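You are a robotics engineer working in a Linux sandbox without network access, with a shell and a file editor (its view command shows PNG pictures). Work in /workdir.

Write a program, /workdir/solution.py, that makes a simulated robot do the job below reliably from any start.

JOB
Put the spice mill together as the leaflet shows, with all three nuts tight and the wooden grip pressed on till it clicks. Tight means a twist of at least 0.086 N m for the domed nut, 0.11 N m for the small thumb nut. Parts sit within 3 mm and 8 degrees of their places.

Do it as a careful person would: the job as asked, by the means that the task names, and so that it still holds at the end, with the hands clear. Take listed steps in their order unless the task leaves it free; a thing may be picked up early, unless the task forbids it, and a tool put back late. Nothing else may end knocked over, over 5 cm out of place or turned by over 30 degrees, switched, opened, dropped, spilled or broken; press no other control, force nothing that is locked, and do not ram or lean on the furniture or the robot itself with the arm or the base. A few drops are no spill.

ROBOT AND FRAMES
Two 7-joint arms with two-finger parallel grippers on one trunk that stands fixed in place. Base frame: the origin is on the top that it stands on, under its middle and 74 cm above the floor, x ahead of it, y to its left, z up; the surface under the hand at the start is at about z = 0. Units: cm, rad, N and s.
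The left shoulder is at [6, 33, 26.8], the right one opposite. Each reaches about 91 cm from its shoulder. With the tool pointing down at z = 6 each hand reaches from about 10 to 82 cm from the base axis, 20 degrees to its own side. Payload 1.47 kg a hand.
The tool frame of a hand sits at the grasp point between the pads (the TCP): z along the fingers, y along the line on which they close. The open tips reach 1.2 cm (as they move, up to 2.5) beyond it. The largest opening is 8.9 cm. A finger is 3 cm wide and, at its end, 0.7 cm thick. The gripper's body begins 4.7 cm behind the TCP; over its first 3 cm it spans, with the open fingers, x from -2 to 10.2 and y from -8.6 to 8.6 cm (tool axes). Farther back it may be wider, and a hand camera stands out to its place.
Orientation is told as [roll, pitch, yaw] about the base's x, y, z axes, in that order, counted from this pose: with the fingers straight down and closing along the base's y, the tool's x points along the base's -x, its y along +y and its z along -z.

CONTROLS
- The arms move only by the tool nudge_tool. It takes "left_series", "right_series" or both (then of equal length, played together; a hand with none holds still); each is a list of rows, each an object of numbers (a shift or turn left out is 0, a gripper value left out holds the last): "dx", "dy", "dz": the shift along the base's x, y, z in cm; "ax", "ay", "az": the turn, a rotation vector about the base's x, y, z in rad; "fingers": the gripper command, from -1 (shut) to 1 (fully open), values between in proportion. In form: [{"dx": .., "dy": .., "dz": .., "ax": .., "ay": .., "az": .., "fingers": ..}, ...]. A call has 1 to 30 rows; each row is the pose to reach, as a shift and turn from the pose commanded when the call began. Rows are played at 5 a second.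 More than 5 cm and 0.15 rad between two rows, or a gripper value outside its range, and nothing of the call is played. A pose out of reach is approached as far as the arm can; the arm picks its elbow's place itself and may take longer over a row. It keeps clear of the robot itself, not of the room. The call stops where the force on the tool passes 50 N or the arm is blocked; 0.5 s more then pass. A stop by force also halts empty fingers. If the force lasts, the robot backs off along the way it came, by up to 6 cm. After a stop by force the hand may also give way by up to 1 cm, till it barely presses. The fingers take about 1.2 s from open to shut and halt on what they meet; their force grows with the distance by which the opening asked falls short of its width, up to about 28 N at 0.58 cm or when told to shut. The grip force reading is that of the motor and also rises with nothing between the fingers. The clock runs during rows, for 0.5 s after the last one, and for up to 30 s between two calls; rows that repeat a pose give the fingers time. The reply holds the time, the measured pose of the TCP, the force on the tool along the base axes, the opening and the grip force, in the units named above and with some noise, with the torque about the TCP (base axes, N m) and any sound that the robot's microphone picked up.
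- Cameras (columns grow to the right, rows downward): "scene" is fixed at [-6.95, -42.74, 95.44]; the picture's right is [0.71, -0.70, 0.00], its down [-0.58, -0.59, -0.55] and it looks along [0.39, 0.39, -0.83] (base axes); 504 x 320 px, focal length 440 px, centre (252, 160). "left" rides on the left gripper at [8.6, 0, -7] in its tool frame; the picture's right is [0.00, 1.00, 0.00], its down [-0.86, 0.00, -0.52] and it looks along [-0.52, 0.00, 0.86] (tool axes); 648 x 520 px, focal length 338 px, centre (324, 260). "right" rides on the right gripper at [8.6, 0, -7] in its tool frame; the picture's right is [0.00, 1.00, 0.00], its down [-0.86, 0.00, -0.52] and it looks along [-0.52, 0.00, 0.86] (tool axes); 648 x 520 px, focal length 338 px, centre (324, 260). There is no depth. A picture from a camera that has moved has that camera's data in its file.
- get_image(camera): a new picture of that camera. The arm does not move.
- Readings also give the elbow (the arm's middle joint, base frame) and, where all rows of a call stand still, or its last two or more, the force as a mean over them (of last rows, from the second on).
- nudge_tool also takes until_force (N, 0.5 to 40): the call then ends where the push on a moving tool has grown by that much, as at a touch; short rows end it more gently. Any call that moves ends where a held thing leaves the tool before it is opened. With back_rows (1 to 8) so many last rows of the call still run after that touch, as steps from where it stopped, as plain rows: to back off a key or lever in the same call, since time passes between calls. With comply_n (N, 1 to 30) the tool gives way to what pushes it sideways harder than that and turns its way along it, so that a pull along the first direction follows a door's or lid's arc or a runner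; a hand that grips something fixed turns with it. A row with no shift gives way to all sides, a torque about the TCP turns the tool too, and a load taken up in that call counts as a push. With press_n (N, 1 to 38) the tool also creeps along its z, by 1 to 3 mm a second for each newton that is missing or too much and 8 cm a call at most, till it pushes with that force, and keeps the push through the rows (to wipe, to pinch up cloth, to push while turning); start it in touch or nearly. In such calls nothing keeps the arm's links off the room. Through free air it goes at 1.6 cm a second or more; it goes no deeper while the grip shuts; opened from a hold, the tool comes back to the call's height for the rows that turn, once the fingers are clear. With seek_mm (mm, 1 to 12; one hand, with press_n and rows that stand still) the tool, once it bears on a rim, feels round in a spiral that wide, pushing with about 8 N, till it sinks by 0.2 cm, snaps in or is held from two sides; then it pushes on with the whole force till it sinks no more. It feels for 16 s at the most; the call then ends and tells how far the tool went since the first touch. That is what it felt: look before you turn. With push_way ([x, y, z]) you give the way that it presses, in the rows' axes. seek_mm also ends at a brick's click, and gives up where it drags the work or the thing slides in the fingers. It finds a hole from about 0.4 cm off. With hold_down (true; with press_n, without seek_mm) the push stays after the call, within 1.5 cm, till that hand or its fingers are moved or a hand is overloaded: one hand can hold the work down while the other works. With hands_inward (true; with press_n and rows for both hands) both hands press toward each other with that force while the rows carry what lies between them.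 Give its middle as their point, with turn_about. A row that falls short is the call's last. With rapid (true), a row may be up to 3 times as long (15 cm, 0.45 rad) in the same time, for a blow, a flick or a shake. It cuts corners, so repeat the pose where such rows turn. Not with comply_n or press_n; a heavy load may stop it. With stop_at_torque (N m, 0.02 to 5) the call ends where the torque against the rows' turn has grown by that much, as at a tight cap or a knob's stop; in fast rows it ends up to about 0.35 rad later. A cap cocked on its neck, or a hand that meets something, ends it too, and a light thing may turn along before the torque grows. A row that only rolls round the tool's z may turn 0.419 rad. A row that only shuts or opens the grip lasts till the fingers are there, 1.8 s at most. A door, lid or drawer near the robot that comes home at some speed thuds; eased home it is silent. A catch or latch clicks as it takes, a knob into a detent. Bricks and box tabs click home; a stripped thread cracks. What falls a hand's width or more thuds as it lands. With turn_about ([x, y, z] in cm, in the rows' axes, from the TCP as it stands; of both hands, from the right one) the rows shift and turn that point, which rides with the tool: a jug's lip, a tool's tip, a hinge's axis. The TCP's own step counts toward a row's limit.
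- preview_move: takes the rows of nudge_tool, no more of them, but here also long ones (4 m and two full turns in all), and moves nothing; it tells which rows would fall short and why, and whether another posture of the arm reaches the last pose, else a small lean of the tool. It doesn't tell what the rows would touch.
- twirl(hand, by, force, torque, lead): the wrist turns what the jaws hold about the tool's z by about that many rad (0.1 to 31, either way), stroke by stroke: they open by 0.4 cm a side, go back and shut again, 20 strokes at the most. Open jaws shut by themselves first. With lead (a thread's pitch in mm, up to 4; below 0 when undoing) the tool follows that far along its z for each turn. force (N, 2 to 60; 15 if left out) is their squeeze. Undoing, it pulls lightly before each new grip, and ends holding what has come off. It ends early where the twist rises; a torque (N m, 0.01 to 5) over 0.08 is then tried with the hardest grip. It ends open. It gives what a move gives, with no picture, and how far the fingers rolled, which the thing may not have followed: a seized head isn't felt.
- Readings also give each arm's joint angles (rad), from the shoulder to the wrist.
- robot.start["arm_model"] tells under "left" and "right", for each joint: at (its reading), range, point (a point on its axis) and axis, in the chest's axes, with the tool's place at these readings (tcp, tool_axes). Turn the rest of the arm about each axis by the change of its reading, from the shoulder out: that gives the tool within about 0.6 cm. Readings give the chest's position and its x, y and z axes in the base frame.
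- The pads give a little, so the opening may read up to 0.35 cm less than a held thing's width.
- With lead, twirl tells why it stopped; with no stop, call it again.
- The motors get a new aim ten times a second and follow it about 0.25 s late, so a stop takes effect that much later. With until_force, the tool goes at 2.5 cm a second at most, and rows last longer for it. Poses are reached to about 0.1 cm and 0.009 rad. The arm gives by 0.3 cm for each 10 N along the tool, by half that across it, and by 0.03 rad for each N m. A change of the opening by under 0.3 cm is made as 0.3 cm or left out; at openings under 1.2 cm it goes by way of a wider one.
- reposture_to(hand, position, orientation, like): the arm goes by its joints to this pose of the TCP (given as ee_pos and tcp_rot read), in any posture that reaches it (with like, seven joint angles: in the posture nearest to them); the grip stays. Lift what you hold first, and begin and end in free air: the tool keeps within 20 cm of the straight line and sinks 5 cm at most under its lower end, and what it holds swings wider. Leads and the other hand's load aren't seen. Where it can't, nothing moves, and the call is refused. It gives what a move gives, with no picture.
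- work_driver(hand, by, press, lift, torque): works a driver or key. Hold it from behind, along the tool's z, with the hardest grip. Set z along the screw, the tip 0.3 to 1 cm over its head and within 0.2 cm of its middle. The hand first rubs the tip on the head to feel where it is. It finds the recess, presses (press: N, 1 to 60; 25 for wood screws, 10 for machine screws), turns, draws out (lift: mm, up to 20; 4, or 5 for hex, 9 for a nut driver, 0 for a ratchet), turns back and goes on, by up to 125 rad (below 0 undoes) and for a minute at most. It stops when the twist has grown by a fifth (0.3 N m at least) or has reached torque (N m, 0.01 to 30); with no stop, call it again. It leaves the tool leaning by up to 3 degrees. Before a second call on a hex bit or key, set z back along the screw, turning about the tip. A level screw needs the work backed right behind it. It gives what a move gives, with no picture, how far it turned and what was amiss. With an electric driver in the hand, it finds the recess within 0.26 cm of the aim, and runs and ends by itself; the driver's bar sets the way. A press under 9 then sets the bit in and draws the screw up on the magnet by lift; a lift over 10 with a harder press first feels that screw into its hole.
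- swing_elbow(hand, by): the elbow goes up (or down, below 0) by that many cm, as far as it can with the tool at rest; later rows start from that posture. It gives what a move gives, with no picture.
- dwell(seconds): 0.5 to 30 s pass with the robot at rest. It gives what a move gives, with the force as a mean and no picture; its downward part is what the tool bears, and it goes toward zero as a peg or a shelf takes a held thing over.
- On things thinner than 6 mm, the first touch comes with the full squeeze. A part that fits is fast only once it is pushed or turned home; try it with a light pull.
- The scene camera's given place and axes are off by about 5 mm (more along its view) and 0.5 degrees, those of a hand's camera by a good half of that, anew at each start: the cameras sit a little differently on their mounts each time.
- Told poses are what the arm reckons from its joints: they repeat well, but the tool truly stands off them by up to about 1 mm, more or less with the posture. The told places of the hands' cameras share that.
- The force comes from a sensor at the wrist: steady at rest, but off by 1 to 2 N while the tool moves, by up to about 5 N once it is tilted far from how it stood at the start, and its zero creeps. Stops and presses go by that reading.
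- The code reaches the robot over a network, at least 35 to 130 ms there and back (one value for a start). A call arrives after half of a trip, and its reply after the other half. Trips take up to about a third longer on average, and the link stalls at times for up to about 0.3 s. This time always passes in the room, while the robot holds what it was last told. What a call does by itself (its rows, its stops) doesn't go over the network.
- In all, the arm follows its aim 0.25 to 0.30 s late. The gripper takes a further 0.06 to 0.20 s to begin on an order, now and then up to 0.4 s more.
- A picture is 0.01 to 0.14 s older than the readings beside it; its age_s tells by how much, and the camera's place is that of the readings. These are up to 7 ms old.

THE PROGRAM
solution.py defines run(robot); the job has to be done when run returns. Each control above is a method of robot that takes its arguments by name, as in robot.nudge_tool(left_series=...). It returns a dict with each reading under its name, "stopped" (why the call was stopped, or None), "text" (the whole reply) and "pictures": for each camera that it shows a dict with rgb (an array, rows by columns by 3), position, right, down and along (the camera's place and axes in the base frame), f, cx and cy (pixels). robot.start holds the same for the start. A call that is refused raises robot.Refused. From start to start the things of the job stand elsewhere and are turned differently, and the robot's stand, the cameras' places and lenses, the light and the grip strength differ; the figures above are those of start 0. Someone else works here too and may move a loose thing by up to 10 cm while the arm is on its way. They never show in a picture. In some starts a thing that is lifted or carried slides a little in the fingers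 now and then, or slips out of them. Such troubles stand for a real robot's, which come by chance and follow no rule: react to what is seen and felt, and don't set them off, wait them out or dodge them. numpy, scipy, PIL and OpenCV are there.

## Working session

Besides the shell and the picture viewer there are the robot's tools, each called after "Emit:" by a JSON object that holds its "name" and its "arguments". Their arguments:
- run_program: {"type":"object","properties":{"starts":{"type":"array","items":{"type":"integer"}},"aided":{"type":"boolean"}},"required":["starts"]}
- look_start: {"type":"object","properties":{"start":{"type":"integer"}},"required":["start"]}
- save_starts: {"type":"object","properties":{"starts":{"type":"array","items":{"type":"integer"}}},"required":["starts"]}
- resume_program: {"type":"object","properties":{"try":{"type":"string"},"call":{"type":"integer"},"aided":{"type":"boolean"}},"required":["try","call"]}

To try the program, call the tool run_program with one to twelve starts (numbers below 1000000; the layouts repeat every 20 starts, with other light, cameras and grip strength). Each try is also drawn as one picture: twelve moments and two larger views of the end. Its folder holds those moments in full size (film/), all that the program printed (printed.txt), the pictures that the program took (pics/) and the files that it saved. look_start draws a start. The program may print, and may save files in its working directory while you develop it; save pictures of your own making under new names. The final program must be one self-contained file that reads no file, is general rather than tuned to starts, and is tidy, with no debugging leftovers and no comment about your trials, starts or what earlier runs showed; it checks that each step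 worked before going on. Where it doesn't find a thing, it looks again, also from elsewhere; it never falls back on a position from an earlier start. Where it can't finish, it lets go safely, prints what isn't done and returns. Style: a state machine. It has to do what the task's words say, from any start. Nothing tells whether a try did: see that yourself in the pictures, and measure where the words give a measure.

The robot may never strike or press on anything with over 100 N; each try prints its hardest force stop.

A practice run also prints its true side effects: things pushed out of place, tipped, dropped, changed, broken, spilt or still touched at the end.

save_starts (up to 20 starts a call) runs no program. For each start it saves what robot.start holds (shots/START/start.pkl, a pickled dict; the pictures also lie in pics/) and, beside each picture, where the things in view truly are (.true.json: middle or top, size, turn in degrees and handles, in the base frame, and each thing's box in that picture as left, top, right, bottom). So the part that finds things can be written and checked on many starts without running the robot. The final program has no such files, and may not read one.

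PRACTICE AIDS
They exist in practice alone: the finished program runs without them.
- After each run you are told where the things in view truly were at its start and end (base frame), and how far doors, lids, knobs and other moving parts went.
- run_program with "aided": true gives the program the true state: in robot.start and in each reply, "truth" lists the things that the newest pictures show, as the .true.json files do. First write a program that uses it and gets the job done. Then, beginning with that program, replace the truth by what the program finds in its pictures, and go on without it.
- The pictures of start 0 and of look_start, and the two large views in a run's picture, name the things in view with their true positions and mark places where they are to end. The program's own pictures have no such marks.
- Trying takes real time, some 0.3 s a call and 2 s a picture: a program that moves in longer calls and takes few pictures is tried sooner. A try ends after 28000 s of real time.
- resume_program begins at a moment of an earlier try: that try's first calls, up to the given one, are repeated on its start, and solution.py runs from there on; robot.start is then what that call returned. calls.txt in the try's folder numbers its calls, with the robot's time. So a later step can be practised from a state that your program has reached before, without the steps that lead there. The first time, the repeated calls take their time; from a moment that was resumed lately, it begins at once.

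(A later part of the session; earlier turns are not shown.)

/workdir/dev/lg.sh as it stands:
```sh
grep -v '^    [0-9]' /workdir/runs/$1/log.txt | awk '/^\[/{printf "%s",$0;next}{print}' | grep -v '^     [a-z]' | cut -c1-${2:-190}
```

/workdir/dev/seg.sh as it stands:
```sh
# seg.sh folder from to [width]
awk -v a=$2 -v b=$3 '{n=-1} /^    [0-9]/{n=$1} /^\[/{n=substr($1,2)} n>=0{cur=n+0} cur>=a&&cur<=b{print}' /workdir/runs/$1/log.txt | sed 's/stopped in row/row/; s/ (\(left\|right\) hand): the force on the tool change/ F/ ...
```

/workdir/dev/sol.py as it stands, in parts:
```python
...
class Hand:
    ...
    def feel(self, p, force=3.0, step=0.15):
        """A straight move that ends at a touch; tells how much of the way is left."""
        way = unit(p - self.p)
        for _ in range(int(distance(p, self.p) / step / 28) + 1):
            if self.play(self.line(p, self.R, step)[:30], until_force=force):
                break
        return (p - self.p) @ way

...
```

```bash
cd /workdir; f(){ awk '/^\[.*CARRY drawer/{p=1} /NEXT_PART drawer/{p=0} p' runs/031_start$1/log.txt | grep -v "reposture\| pic " | sed 's/stopped in row/row/; s/ (\(left\|right\) hand): the force on the tool change/ F/; s/until_force/uf/; s/^    //; s/ w 5...//; s/Tz [-0-9.]*//' | cut -c1-140; }; f 50 | head -75; echo; f 45 | head -50
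```

```text
[44 99s] CARRY drawer
45 l 6  p 17.91,20.61,15.97 r 0.00,-0.20,-3.14 F 0.2,0.2,-0.4 
47 l 3  p 15.96,1.36,15.02 r -0.00,-0.20,-3.05 F 0.5,0.1,-0.3 
48 r 2  p 19.98,-55.00,31.97 r 0.00,0.00,2.15 w 0.00 F 0.2,-0.1,0.1 
  => GAUGE cpu 1.4 drawer at [18.44  1.63 13.1 ] tilt 0 yaw 5 | err [-0.26  0.03  0.  ] tilt 0 yaw 5
[51 109s] GAUGE drawer
52 l 5  p 18.26,1.32,14.99 r -0.00,-0.20,-3.05 F 0.5,0.0,-0.4 
53 l 30 uf=2.5 p 18.27,1.32,11.45 r 0.01,-0.19,-3.05 F 0.3,-0.1,-0.4 
54 l 18 uf=2.5 p 18.23,1.31,10.70 r 0.01,-0.19,-3.05 F 0.1,-0.1,0.2  STOP row 9 Fd 
55 l 3  p 18.20,1.35,12.69 r 0.00,-0.19,-3.05 F 0.5,0.1,-0.4 
  => LINE_UP cpu 0.0 drawer at [20.68  1.62 10.77] tilt 0 yaw 5 | err [ 1.98  0.02 -2.33] tilt 0 yaw 5
[55 122s] LINE_UP drawer
56 l 5  p 16.04,1.12,12.75 r 0.00,-0.19,-3.05 F 0.7,-0.1,-0.9 
57 l 19 uf=3 p 16.02,1.12,5.12 r 0.00,-0.19,-3.05 F 0.4,0.5,-0.6 
60 l 3  p 16.16,1.21,5.35 r 0.00,-0.20,-3.05 F 0.3,0.2,-0.5 
  => SLIDE_IN cpu 0.9 drawer at [18.55  1.42  3.36] tilt 0 yaw 5 | err [-0.15  0.02  0.16] tilt 0 yaw 5
[60 131s] SLIDE_IN drawer
61 l 5 uf=3 p 16.76,1.28,5.34 r 0.00,-0.21,-3.05 F -2.3,-0.1,-1.1 
62 l 6 uf=3 p 16.76,1.24,5.22 r 0.00,-0.20,-3.04 F 0.2,0.2,-0.3  STOP row 4 Fd 
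63 l 11 uf=3.5 p 16.76,1.27,5.19 r 0.00,-0.20,-3.05 F 0.2,0.1,-0.2  STOP row 2 Fd 
64 l 3  p 16.13,1.24,5.29 r 0.00,-0.20,-3.05 F 0.4,0.0,-0.1 
65 l 3  p 16.25,1.23,5.39 r 0.00,-0.20,-3.05 F 0.5,0.3,-0.5 
  => LINE_UP cpu 0.0 drawer at [18.64  1.45  3.4 ] tilt 0 yaw 5 | err [-0.06  0.05  0.2 ] tilt 0 yaw 5
[65 137s] LINE_UP drawer
66 l 3  p 16.01,1.24,5.36 r 0.00,-0.19,-3.06 F 0.2,0.1,-0.2 
67 l 1 uf=3 p 16.12,1.14,5.28 r 0.00,-0.19,-3.06 F 0.3,0.3,-0.1 
70 l 3  p 16.15,1.31,5.27 r 0.00,-0.19,-3.06 F 0.4,0.2,-0.2 
  => SLIDE_IN cpu 0.7 drawer at [18.62  1.55  3.32] tilt 0 yaw 5 | err [-0.18  0.15 -0.08] tilt 0 yaw 4
[70 142s] SLIDE_IN drawer
71 l 5 uf=3 p 16.80,1.29,5.19 r -0.01,-0.19,-3.05 F -1.2,-0.7,-0.3 
72 l 6 uf=3 p 16.81,1.24,5.07 r -0.01,-0.19,-3.04 F -0.4,0.3,-0.6  STOP row 4 Fd 
73 l 11 uf=3.5 p 16.81,1.24,5.08 r -0.01,-0.19,-3.05 F 0.0,-0.1,-0.2  STOP row 2 Fd 
74 l 3  p 16.18,1.36,5.15 r -0.01,-0.19,-3.05 F 0.4,0.1,-0.3 
75 l 3  p 16.17,1.24,5.22 r -0.01,-0.19,-3.05 F 0.1,0.3,-0.2 
  => TROUBLE the drawer does not go in cpu 0.0 drawer at [18.64  1.51  3.27] tilt 0 yaw 5 | err [-0.16  0.11 -0.13] tilt 0 yaw 4
[75 148s] RECOVER drawer
  => SET_DOWN cpu 0.8 drawer at [18.64  1.51  3.27] tilt 0 yaw 5 | err [-0.16  0.11 -0.13] tilt 0 yaw 4
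[75 148s] SET_DOWN drawer
77 l 7  p 16.18,1.29,16.02 r -0.01,-0.19,-3.05 F 0.3,0.1,-0.2 
79 l 5  p 25.28,18.16,9.45 r -0.00,-0.19,-2.36 F 0.2,-0.1,-0.5 
80 l 30 uf=2.5 p 25.27,18.15,4.34 r -0.00,-0.19,-2.36 F 0.3,0.6,0.9  STOP row 28 Fd
81 l 2  p 25.27,18.15,4.33 r -0.00,-0.19,-2.36 w 6.83 F 0.5,0.0,0.4 
82 l 5  p 25.26,18.22,9.35 r 0.00,-0.19,-2.36 w 6.83 F 0.3,0.1,0.2 
  => FIND cpu 0.1 drawer at [27.  20.   2.4] tilt 0 yaw 45 | err [ 8.2 18.6 -1. ] tilt 0 yaw 4
[82 167s] FIND drawer
83 l 8  p 25.27,18.18,22.02 r 0.00,-0.19,-2.36 w 6.83 F 0.3,0.1,0.1 
85 l 5  p 32.21,24.48,16.71 r 0.00,-0.28,-2.45 w 6.83 F 0.0,0.0,0.0 
86 l 2  p 32.21,24.47,16.71 r 0.00,-0.28,-2.45 w 0.59 F 0.0,0.1,-0.1 
  => CHOOSE cpu 1.2 drawer at [26.92 20.07  2.4 ] tilt 0 yaw 45 | err [-0.28 -0.03  0.  ] tilt 0 yaw 45
[89 177s] CHOOSE drawer
  => GRASP cpu 0.9 left seat True cost 1.2 x -2.4 lean -0.20 aside 0.4 depth 0.9 open 7.3 drop 0.00
[89 177s] GRASP drawer
91 l 5  p 25.14,18.26,9.66 r 0.00,-0.20,-2.37 w 0.59 F 0.1,0.1,0.0 
92 l 2  p 25.14,18.26,9.65 r 0.00,-0.20,-2.37 w 7.32 F 0.2,0.0,-0.1 
  => FIND cpu 0.1 drawer at [26.92 20.07  2.4 ] tilt 0 yaw 45 | err [-0.28 -0.03  0.  ] tilt 0 yaw 45
[93 185s] FIND drawer
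94 l 7  p 25.08,18.33,22.03 r 0.00,-0.20,-2.37 w 7.32 F 0.1,0.1,-0.1 
96 l 5  p 32.06,24.53,16.76 r 0.00,-0.28,-2.44 w 7.32 F 0.3,0.1,0.1 
97 l 2  p 32.06,24.53,16.76 r 0.00,-0.28,-2.44 w 0.51 F 0.3,0.1,0.0 
  => CHOOSE cpu 1.2 drawer at [26.93 20.08  2.4 ] tilt 0 yaw 44 | err [-0.27 -0.02 -0.  ] tilt 0 yaw 45
[100 195s] CHOOSE drawer
  => GRASP cpu 7.8 left seat True cost 2.5 x -2.4 lean -0.20 aside 0.4 depth 0.9 open 7.3 drop 0.00
[100 195s] GRASP drawer
102 l 5  p 25.14,18.30,9.61 r 0.00,-0.20,-2.37 w 0.51 F 0.2,0.4,0.2 
103 l 2  p 25.14,18.30,9.61 r 0.00,-0.20,-2.37 w 7.37 F 0.1,0.4,0.1 
  => FIND cpu 0.1 drawer at [26.93 20.08  2.4 ] tilt 0 yaw 44 | err [-0.27 -0.02 -0.  ] tilt 0 yaw 45
[104 210s] FIND drawer
105 l 7  p 25.10,18.31,22.00 r 0.00,-0.20,-2.37 w 7.37 F 0.1,0.1,0.4 
107 l 5  p 32.19,24.53,16.78 r -0.00,-0.28,-2.44 w 7.37 F 0.4,0.2,0.0 
108 l 2  p 32.19,24.53,16.78 r -0.00,-0.28,-2.44 w 0.49 F 0.3,0.2,0.0 
  => CHOOSE cpu 1.1 drawer at [26.94 20.05  2.4 ] tilt 0 yaw 45 | err [-0.26 -0.05 -0.  ] tilt 0 yaw 45
[111 220s] CHOOSE drawer
  => GRASP cpu 5.4 left seat False cost 2.7 x -2.4 lean -0.59 aside 0 depth 0.6 open 7.3 drop 0.00
[111 220s] GRASP drawer
113 l 5  p 25.87,18.98,9.28 r 0.00,-0.58,-2.37 w 0.49 F 0.0,0.0,0.0 

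[41 89s] CARRY drawer
42 l 6  p 23.08,20.54,15.99 r -0.00,-0.20,-3.14 F -0.2,0.1,-0.5 
44 l 3  p 24.78,2.61,15.12 r 0.00,-0.20,3.11 F -0.5,0.1,-0.5 
45 r 2  p 19.99,-55.02,32.03 r 0.00,0.00,2.15 w 0.00 F 0.0,-0.4,-0.3 
  => GAUGE cpu 1.1 drawer at [27.25  2.5  13.23] tilt 0 yaw -2 | err [ 0.05 -0.    0.03] tilt 0 yaw -2
[48 99s] GAUGE drawer
49 l 5  p 27.19,2.28,15.16 r 0.00,-0.19,3.11 F 0.0,0.2,-0.4 
50 l 30 uf=2.5 p 27.14,2.34,11.56 r 0.00,-0.19,3.11 F -0.3,0.1,-0.3 
51 l 19 uf=2.5 p 27.10,2.26,10.67 r 0.00,-0.19,3.11 F -0.1,0.1,0.1  STOP row 10 Fd
52 l 3  p 27.12,2.25,12.70 r 0.00,-0.19,3.11 F -0.1,0.0,-0.7 
  => LINE_UP cpu 0.0 drawer at [29.59  2.13 10.83] tilt 0 yaw -2 | err [ 2.39 -0.37 -2.37] tilt 0 yaw -2
[52 112s] LINE_UP drawer
53 l 5  p 24.99,2.45,12.70 r 0.00,-0.20,3.11 F -0.3,0.0,-0.8 
54 l 19 uf=3 p 24.82,2.35,5.18 r 0.00,-0.20,3.11 F 0.2,0.0,-0.3 
57 l 3  p 24.86,2.33,5.39 r 0.00,-0.20,3.11 F -0.1,0.0,-0.3 
  => SLIDE_IN cpu 0.8 drawer at [27.37  2.18  3.35] tilt 0 yaw -2 | err [ 0.07 -0.12  0.15] tilt 0 yaw -2
[57 120s] SLIDE_IN drawer
58 l 6 uf=3 p 25.65,2.44,5.40 r 0.00,-0.20,3.11 F -0.1,0.0,-0.5 
59 l 6 uf=3 p 25.66,2.35,4.89 r 0.00,-0.20,3.11 F 0.0,-0.1,-0.7 
60 l 10 uf=3.5 p 25.86,2.31,4.84 r 0.00,-0.20,3.11 F -0.1,0.1,-0.6  STOP row 4 Fd 
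61 l 4  p 24.81,2.29,4.86 r 0.00,-0.20,3.11 F -0.3,0.2,-0.4 
62 l 3  p 24.85,2.33,5.41 r -0.00,-0.20,3.11 F -0.2,-0.1,-0.6 
  => LINE_UP cpu 0.0 drawer at [27.36  2.2   3.36] tilt 0 yaw -2 | err [ 0.06 -0.1   0.16] tilt 0 yaw -2
[62 127s] LINE_UP drawer
63 l 3  p 24.83,2.46,5.39 r -0.00,-0.20,3.11 F -0.3,-0.1,-0.5 
64 l 1 uf=3 p 24.81,2.37,5.34 r -0.00,-0.20,3.11 F -0.2,-0.2,-0.7 
67 l 3  p 24.81,2.39,5.33 r 0.01,-0.20,3.11 F -0.2,-0.1,-0.5 
  => SLIDE_IN cpu 0.7 drawer at [27.35  2.24  3.3 ] tilt 0 yaw -2 | err [ 0.05 -0.06 -0.1 ] tilt 0 yaw -2
[67 131s] SLIDE_IN drawer
68 l 6 uf=3 p 25.64,2.29,5.34 r 0.01,-0.20,3.11 F -0.3,0.1,-0.5 
69 l 7 uf=3 p 25.66,2.38,4.73 r 0.00,-0.20,3.11 F -0.4,0.4,0.5 
70 l 10 uf=3.5 p 26.02,2.42,4.69 r 0.00,-0.20,3.11 F -0.3,0.3,-0.5  STOP row 5 Fd 
71 l 4  p 24.78,2.32,4.73 r 0.01,-0.20,3.11 F -0.1,0.1,-0.6 
72 l 3  p 24.84,2.45,5.30 r 0.01,-0.20,3.11 F -0.2,-0.1,-0.4 
  => TROUBLE the drawer does not go in cpu 0.0 drawer at [27.38  2.3   3.27] tilt 0 yaw -2 | err [ 0.08  0.   -0.13] tilt 0 yaw -2
[72 139s] RECOVER drawer
  => CARRY cpu 0.1 drawer at [27.38  2.3   3.27] tilt 0 yaw -2 | err [ 0.08  0.   -0.13] tilt 0 yaw -2
[72 139s] CARRY drawer
74 l 7  p 24.82,2.45,16.04 r 0.00,-0.20,3.11 F -0.4,0.0,-0.9 
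76 l 3  p 24.78,2.37,15.19 r -0.01,-0.20,3.11 F -0.3,-0.2,-0.5 
77 r 2  p 19.99,-54.99,31.98 r 0.00,0.00,2.15 w 0.00 F 0.2,-0.5,0.1 
  => GAUGE cpu 1.9 drawer at [27.22  2.18 13.32] tilt 0 yaw -2 | err [ 0.02 -0.12  0.02] tilt 0 yaw -2
[80 151s] GAUGE drawer
81 l 5  p 27.03,2.55,15.13 r 0.00,-0.20,3.11 F -0.4,-0.1,-0.5 
82 l 30 uf=2.5 p 27.03,2.51,11.57 r 0.00,-0.20,3.11 F 0.0,-0.2,-0.5 
83 l 20 uf=2.5 p 27.08,2.52,10.71 r 0.00,-0.20,3.11 F -0.1,-0.1,-0.1  STOP row 9 Fd 
84 l 3  p 27.12,2.54,12.72 r 0.00,-0.20,3.11 F -0.2,-0.2,-0.6 
  => LINE_UP cpu 0.0 drawer at [29.56  2.33 10.85] tilt 0 yaw -2 | err [ 2.36  0.03 -2.45] tilt 0 yaw -2
[84 164s] LINE_UP drawer
85 l 5  p 24.83,2.50,12.72 r -0.00,-0.20,3.11 F -0.3,-0.1,-0.4 
```

```bash
cd /workdir; bash dev/lg.sh 031_start45 200 | grep -i "thumb" | head -14; n=$(grep -m1 -n "the left thumb nut slipped" runs/031_start45/log.txt | cut -d: -f1); awk -v n=$n 'NR>n-12 && NR<n+75' runs/031_start45/log.txt | grep -v " pic " | sed 's/stopped in row/row/; s/until_force/uf/; s/^    //' | cut -c1-190 | tail -62
```

```text
[290 549s] FIND left thumb nut  => CHOOSE cpu 3.0 left thumb nut at [  9.25 -22.96   0.81] tilt 1 yaw -6 | err [-0.05 -0.06 -0.19] tilt 0 yaw -35
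[298 563s] CHOOSE left thumb nut  => GRASP cpu 4.0 right seat False cost 1.5 x 0.0 lean -0.59 aside 0.4 depth 0.6 open 3.9 drop 0.00
[298 563s] GRASP left thumb nut  => TROUBLE the left thumb nut slipped out cpu 0.1 left thumb nut at [  9.3  -23.05   4.31] tilt 1 yaw -6 | err [-0.   -0.15  3.31] tilt 0 yaw -35
[305 580s] RECOVER left thumb nut  => FIND cpu 0.0 left thumb nut at [  9.3  -23.05   4.31] tilt 1 yaw -6 | err [-0.   -0.15  3.31] tilt 0 yaw -35
[307 584s] FIND left thumb nut  => CHOOSE cpu 4.2 left thumb nut at [  9.56 -24.34   0.82] tilt 68 yaw -76 | err [-0.04 -0.04 -0.18] tilt 68 yaw -55
[314 594s] CHOOSE left thumb nut  => TROUBLE no way to grasp the left thumb nut cpu 2.1 left thumb nut at [  9.56 -24.34   0.82] tilt 68 yaw -76 | err [-0.04 -0.04 -0.18] tilt 68 yaw -55
[314 594s] RECOVER left thumb nut  => FIND cpu 0.0 left thumb nut at [  9.56 -24.34   0.82] tilt 68 yaw -76 | err [-0.04 -0.04 -0.18] tilt 68 yaw -55
[316 600s] FIND left thumb nut  => CHOOSE cpu 5.2 left thumb nut at [  9.58 -24.3    0.88] tilt 67 yaw -76 | err [-0.02 -0.   -0.12] tilt 68 yaw -55
[323 611s] CHOOSE left thumb nut  => GRASP cpu 3.5 right seat False cost 2.8 x 0.0 lean -1.77 aside 0 depth 0.25 open 3.9 drop 0.00
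[323 611s] GRASP left thumb nut  => TROUBLE the right arm fell short cpu 0.1 left thumb nut at [  9.61 -24.2    2.02] tilt 68 yaw -76 | err [0.01 0.1  1.02] tilt 68 yaw -55
[333 635s] RECOVER left thumb nut  => SET_DOWN cpu 3.9 left thumb nut at [  9.61 -24.2    2.02] tilt 68 yaw -76 | err [0.01 0.1  1.02] tilt 68 yaw -55
[333 635s] SET_DOWN left thumb nut  => TROUBLE the right arm fell short cpu 0.0 left thumb nut at [  9.6  -24.21   2.02] tilt 68 yaw -76 | err [0.   0.09 1.02] tilt 68 yaw -55
[335 641s] RECOVER left thumb nut  => SET_DOWN cpu 6.4 left thumb nut at [  9.6  -24.21   2.02] tilt 68 yaw -76 | err [0.   0.09 1.02] tilt 68 yaw -55
[335 641s] SET_DOWN left thumb nut  => TROUBLE the right arm fell short cpu 0.0 left thumb nut at [  9.6  -24.21   2.01] tilt 68 yaw -76 | err [0.   0.09 1.01] tilt 68 yaw -55
308 r reposture_to  p 11.90,-18.59,14.99 r 0.00,-0.48,-2.09 w 0.81 F -1.6,0.0,-0.5 Tz 0.070
309 r 2  p 11.89,-18.60,14.95 r 0.00,-0.48,-2.10 w 0.56 F -2.0,0.8,-0.6 Tz 0.130
311 r reposture_to  p 17.79,-26.18,18.03 r -0.00,-0.48,2.79 w 0.56 F -1.7,-1.1,-0.4 Tz -0.090
313 r reposture_to  p 18.29,-21.38,14.67 r 0.00,-0.48,-2.79 w 0.56 F -2.5,-0.3,-0.8 Tz 0.040
  => CHOOSE cpu 4.2 left thumb nut at [  9.56 -24.34   0.82] tilt 68 yaw -76 | err [-0.04 -0.04 -0.18] tilt 68 yaw -55
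[314 594s] CHOOSE left thumb nut
  => TROUBLE no way to grasp the left thumb nut cpu 2.1 left thumb nut at [  9.56 -24.34   0.82] tilt 68 yaw -76 | err [-0.04 -0.04 -0.18] tilt 68 yaw -55
[314 594s] RECOVER left thumb nut
315 r 2  p 18.28,-21.42,14.67 r 0.00,-0.48,-2.79 w 1.36 F -2.0,-0.1,-0.7 Tz 0.040
316 r 11 uf=8 p 18.27,-21.39,19.65 r 0.00,-0.48,-2.79 w 1.36 F -2.1,-0.4,-0.8 Tz 0.020
  => FIND cpu 0.0 left thumb nut at [  9.56 -24.34   0.82] tilt 68 yaw -76 | err [-0.04 -0.04 -0.18] tilt 68 yaw -55
[316 600s] FIND left thumb nut
317 r reposture_to  p 14.06,-16.60,14.47 r -0.00,-0.48,-2.09 w 1.36 F -1.9,0.6,-0.3 Tz 0.120
318 r 2  p 14.10,-16.62,14.47 r -0.00,-0.48,-2.09 w 0.56 F -1.7,0.4,-0.5 Tz 0.100
320 r reposture_to  p 18.12,-27.58,14.49 r 0.00,-0.48,2.79 w 0.56 F -1.3,-0.8,0.1 Tz -0.080
322 r reposture_to  p 18.15,-21.32,14.59 r 0.00,-0.48,-2.79 w 0.56 F -1.9,-0.3,-0.4 Tz 0.020
  => CHOOSE cpu 5.2 left thumb nut at [  9.58 -24.3    0.88] tilt 67 yaw -76 | err [-0.02 -0.   -0.12] tilt 68 yaw -55
[323 611s] CHOOSE left thumb nut
  => GRASP cpu 3.5 right seat False cost 2.8 x 0.0 lean -1.77 aside 0 depth 0.25 open 3.9 drop 0.00
[323 611s] GRASP left thumb nut
324 r 10  p 18.09,-21.38,33.97 r -0.00,-0.48,-2.79 w 0.56 F -2.3,-0.6,-0.3 Tz 0.000
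325 r reposture_to  p 15.24,-17.79,16.63 r 0.07,-0.52,-2.15 w 0.56 F -1.8,0.6,-0.2 Tz 0.120
326 r reposture_to  p 9.33,-23.61,34.00 r 0.01,-0.59,-1.33 w 0.56 F -0.4,1.1,-0.3 Tz -0.020
327 r 13  p 9.44,-23.56,7.83 r -0.01,-0.59,-1.32 w 0.56 F -0.8,1.1,0.0 Tz 0.030
328 r 2  p 9.45,-23.52,7.85 r -0.01,-0.59,-1.32 w 3.83 F -0.1,2.8,0.1 Tz 0.010
330 r 3  p 9.37,-23.59,7.88 r 0.01,-0.58,-1.33 w 3.83 F 0.4,3.5,-0.3 Tz -0.020
331 r 20 uf=4 p 9.48,-23.65,2.92 r 0.00,-0.59,-1.33 w 3.83 F -0.2,1.2,-0.1 Tz -0.030
332 r 2  p 9.48,-23.64,2.92 r 0.00,-0.59,-1.33 w 2.12 F -0.3,1.2,0.0 Tz -0.010
333 r 11 uf=12 p 9.45,-23.56,4.06 r 0.00,-0.59,-1.33 w 2.12 F -0.1,1.4,-0.7 Tz -0.040
  => TROUBLE the right arm fell short cpu 0.1 left thumb nut at [  9.61 -24.2    2.02] tilt 68 yaw -76 | err [0.01 0.1  1.02] tilt 68 yaw -55
[333 635s] RECOVER left thumb nut
  => SET_DOWN cpu 3.9 left thumb nut at [  9.61 -24.2    2.02] tilt 68 yaw -76 | err [0.01 0.1  1.02] tilt 68 yaw -55
[333 635s] SET_DOWN left thumb nut
334 r 14  p 9.44,-23.57,4.06 r 0.00,-0.59,-1.33 w 2.12 F -0.4,1.1,-0.6 Tz -0.010
335 r 14  p 9.44,-23.57,4.06 r 0.00,-0.59,-1.33 w 2.12 F -0.3,1.1,-0.4 Tz -0.020
  => TROUBLE the right arm fell short cpu 0.0 left thumb nut at [  9.6  -24.21   2.02] tilt 68 yaw -76 | err [0.   0.09 1.02] tilt 68 yaw -55
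[335 641s] RECOVER left thumb nut
  => SET_DOWN cpu 6.4 left thumb nut at [  9.6  -24.21   2.02] tilt 68 yaw -76 | err [0.   0.09 1.02] tilt 68 yaw -55
[335 641s] SET_DOWN left thumb nut
336 r 14  p 9.44,-23.57,4.06 r 0.00,-0.59,-1.33 w 2.12 F -0.7,1.0,-0.7 Tz 0.010
337 r 14  p 9.44,-23.57,4.05 r 0.00,-0.59,-1.33 w 2.12 F -0.4,1.2,-0.4 Tz -0.010
  => TROUBLE the right arm fell short cpu 0.0 left thumb nut at [  9.6  -24.21   2.01] tilt 68 yaw -76 | err [0.   0.09 1.01] tilt 68 yaw -55
[337 649s] RECOVER left thumb nut
  => SET_DOWN cpu 7.7 left thumb nut at [  9.6  -24.21   2.01] tilt 68 yaw -76 | err [0.   0.09 1.01] tilt 68 yaw -55
[337 649s] SET_DOWN left thumb nut
338 r 14  p 9.44,-23.57,4.06 r 0.00,-0.59,-1.33 w 2.12 F -0.5,1.0,-0.5 Tz 0.000
339 r 14  p 9.45,-23.57,4.06 r 0.00,-0.59,-1.33 w 2.12 F -0.2,1.2,-0.5 Tz -0.030
  => TROUBLE the right arm fell short cpu 0.0 left thumb nut at [  9.61 -24.21   2.02] tilt 68 yaw -76 | err [0.01 0.09 1.02] tilt 68 yaw -55
[339 658s] RECOVER left thumb nut
  => SET_DOWN cpu 7.2 left thumb nut at [  9.61 -24.21   2.02] tilt 68 yaw -76 | err [0.01 0.09 1.02] tilt 68 yaw -55
[339 658s] SET_DOWN left thumb nut
340 r 14  p 9.44,-23.57,4.06 r 0.00,-0.59,-1.33 w 2.12 F -0.5,1.3,-0.6 Tz 0.000
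341 r 14  p 9.45,-23.57,4.06 r 0.00,-0.59,-1.33 w 2.12 F -0.6,1.2,-0.6 Tz 0.000
  => TROUBLE the right arm fell short cpu 0.0 left thumb nut at [  9.61 -24.21   2.02] tilt 68 yaw -76 | err [0.01 0.09 1.02] tilt 68 yaw -55
[341 667s] RECOVER left thumb nut
  => SET_DOWN cpu 6.8 left thumb nut at [  9.61 -24.21   2.02] tilt 68 yaw -76 | err [0.01 0.09 1.02] tilt 68 yaw -55
[341 667s] SET_DOWN left thumb nut
342 r 14  p 9.44,-23.57,4.06 r 0.00,-0.59,-1.33 w 2.12 F -0.4,1.0,-0.4 Tz -0.010
343 r 14  p 9.44,-23.57,4.06 r 0.00,-0.59,-1.33 w 2.12 F -0.7,1.1,-0.6 Tz 0.010
  => TROUBLE the right arm fell short cpu 0.0 left thumb nut at [  9.6  -24.21   2.02] tilt 68 yaw -76 | err [0.   0.09 1.02] tilt 68 yaw -55
[343 675s] RECOVER left thumb nut
  => SET_DOWN cpu 9.3 left thumb nut at [  9.6  -24.21   2.02] tilt 68 yaw -76 | err [0.   0.09 1.02] tilt 68 yaw -55
```

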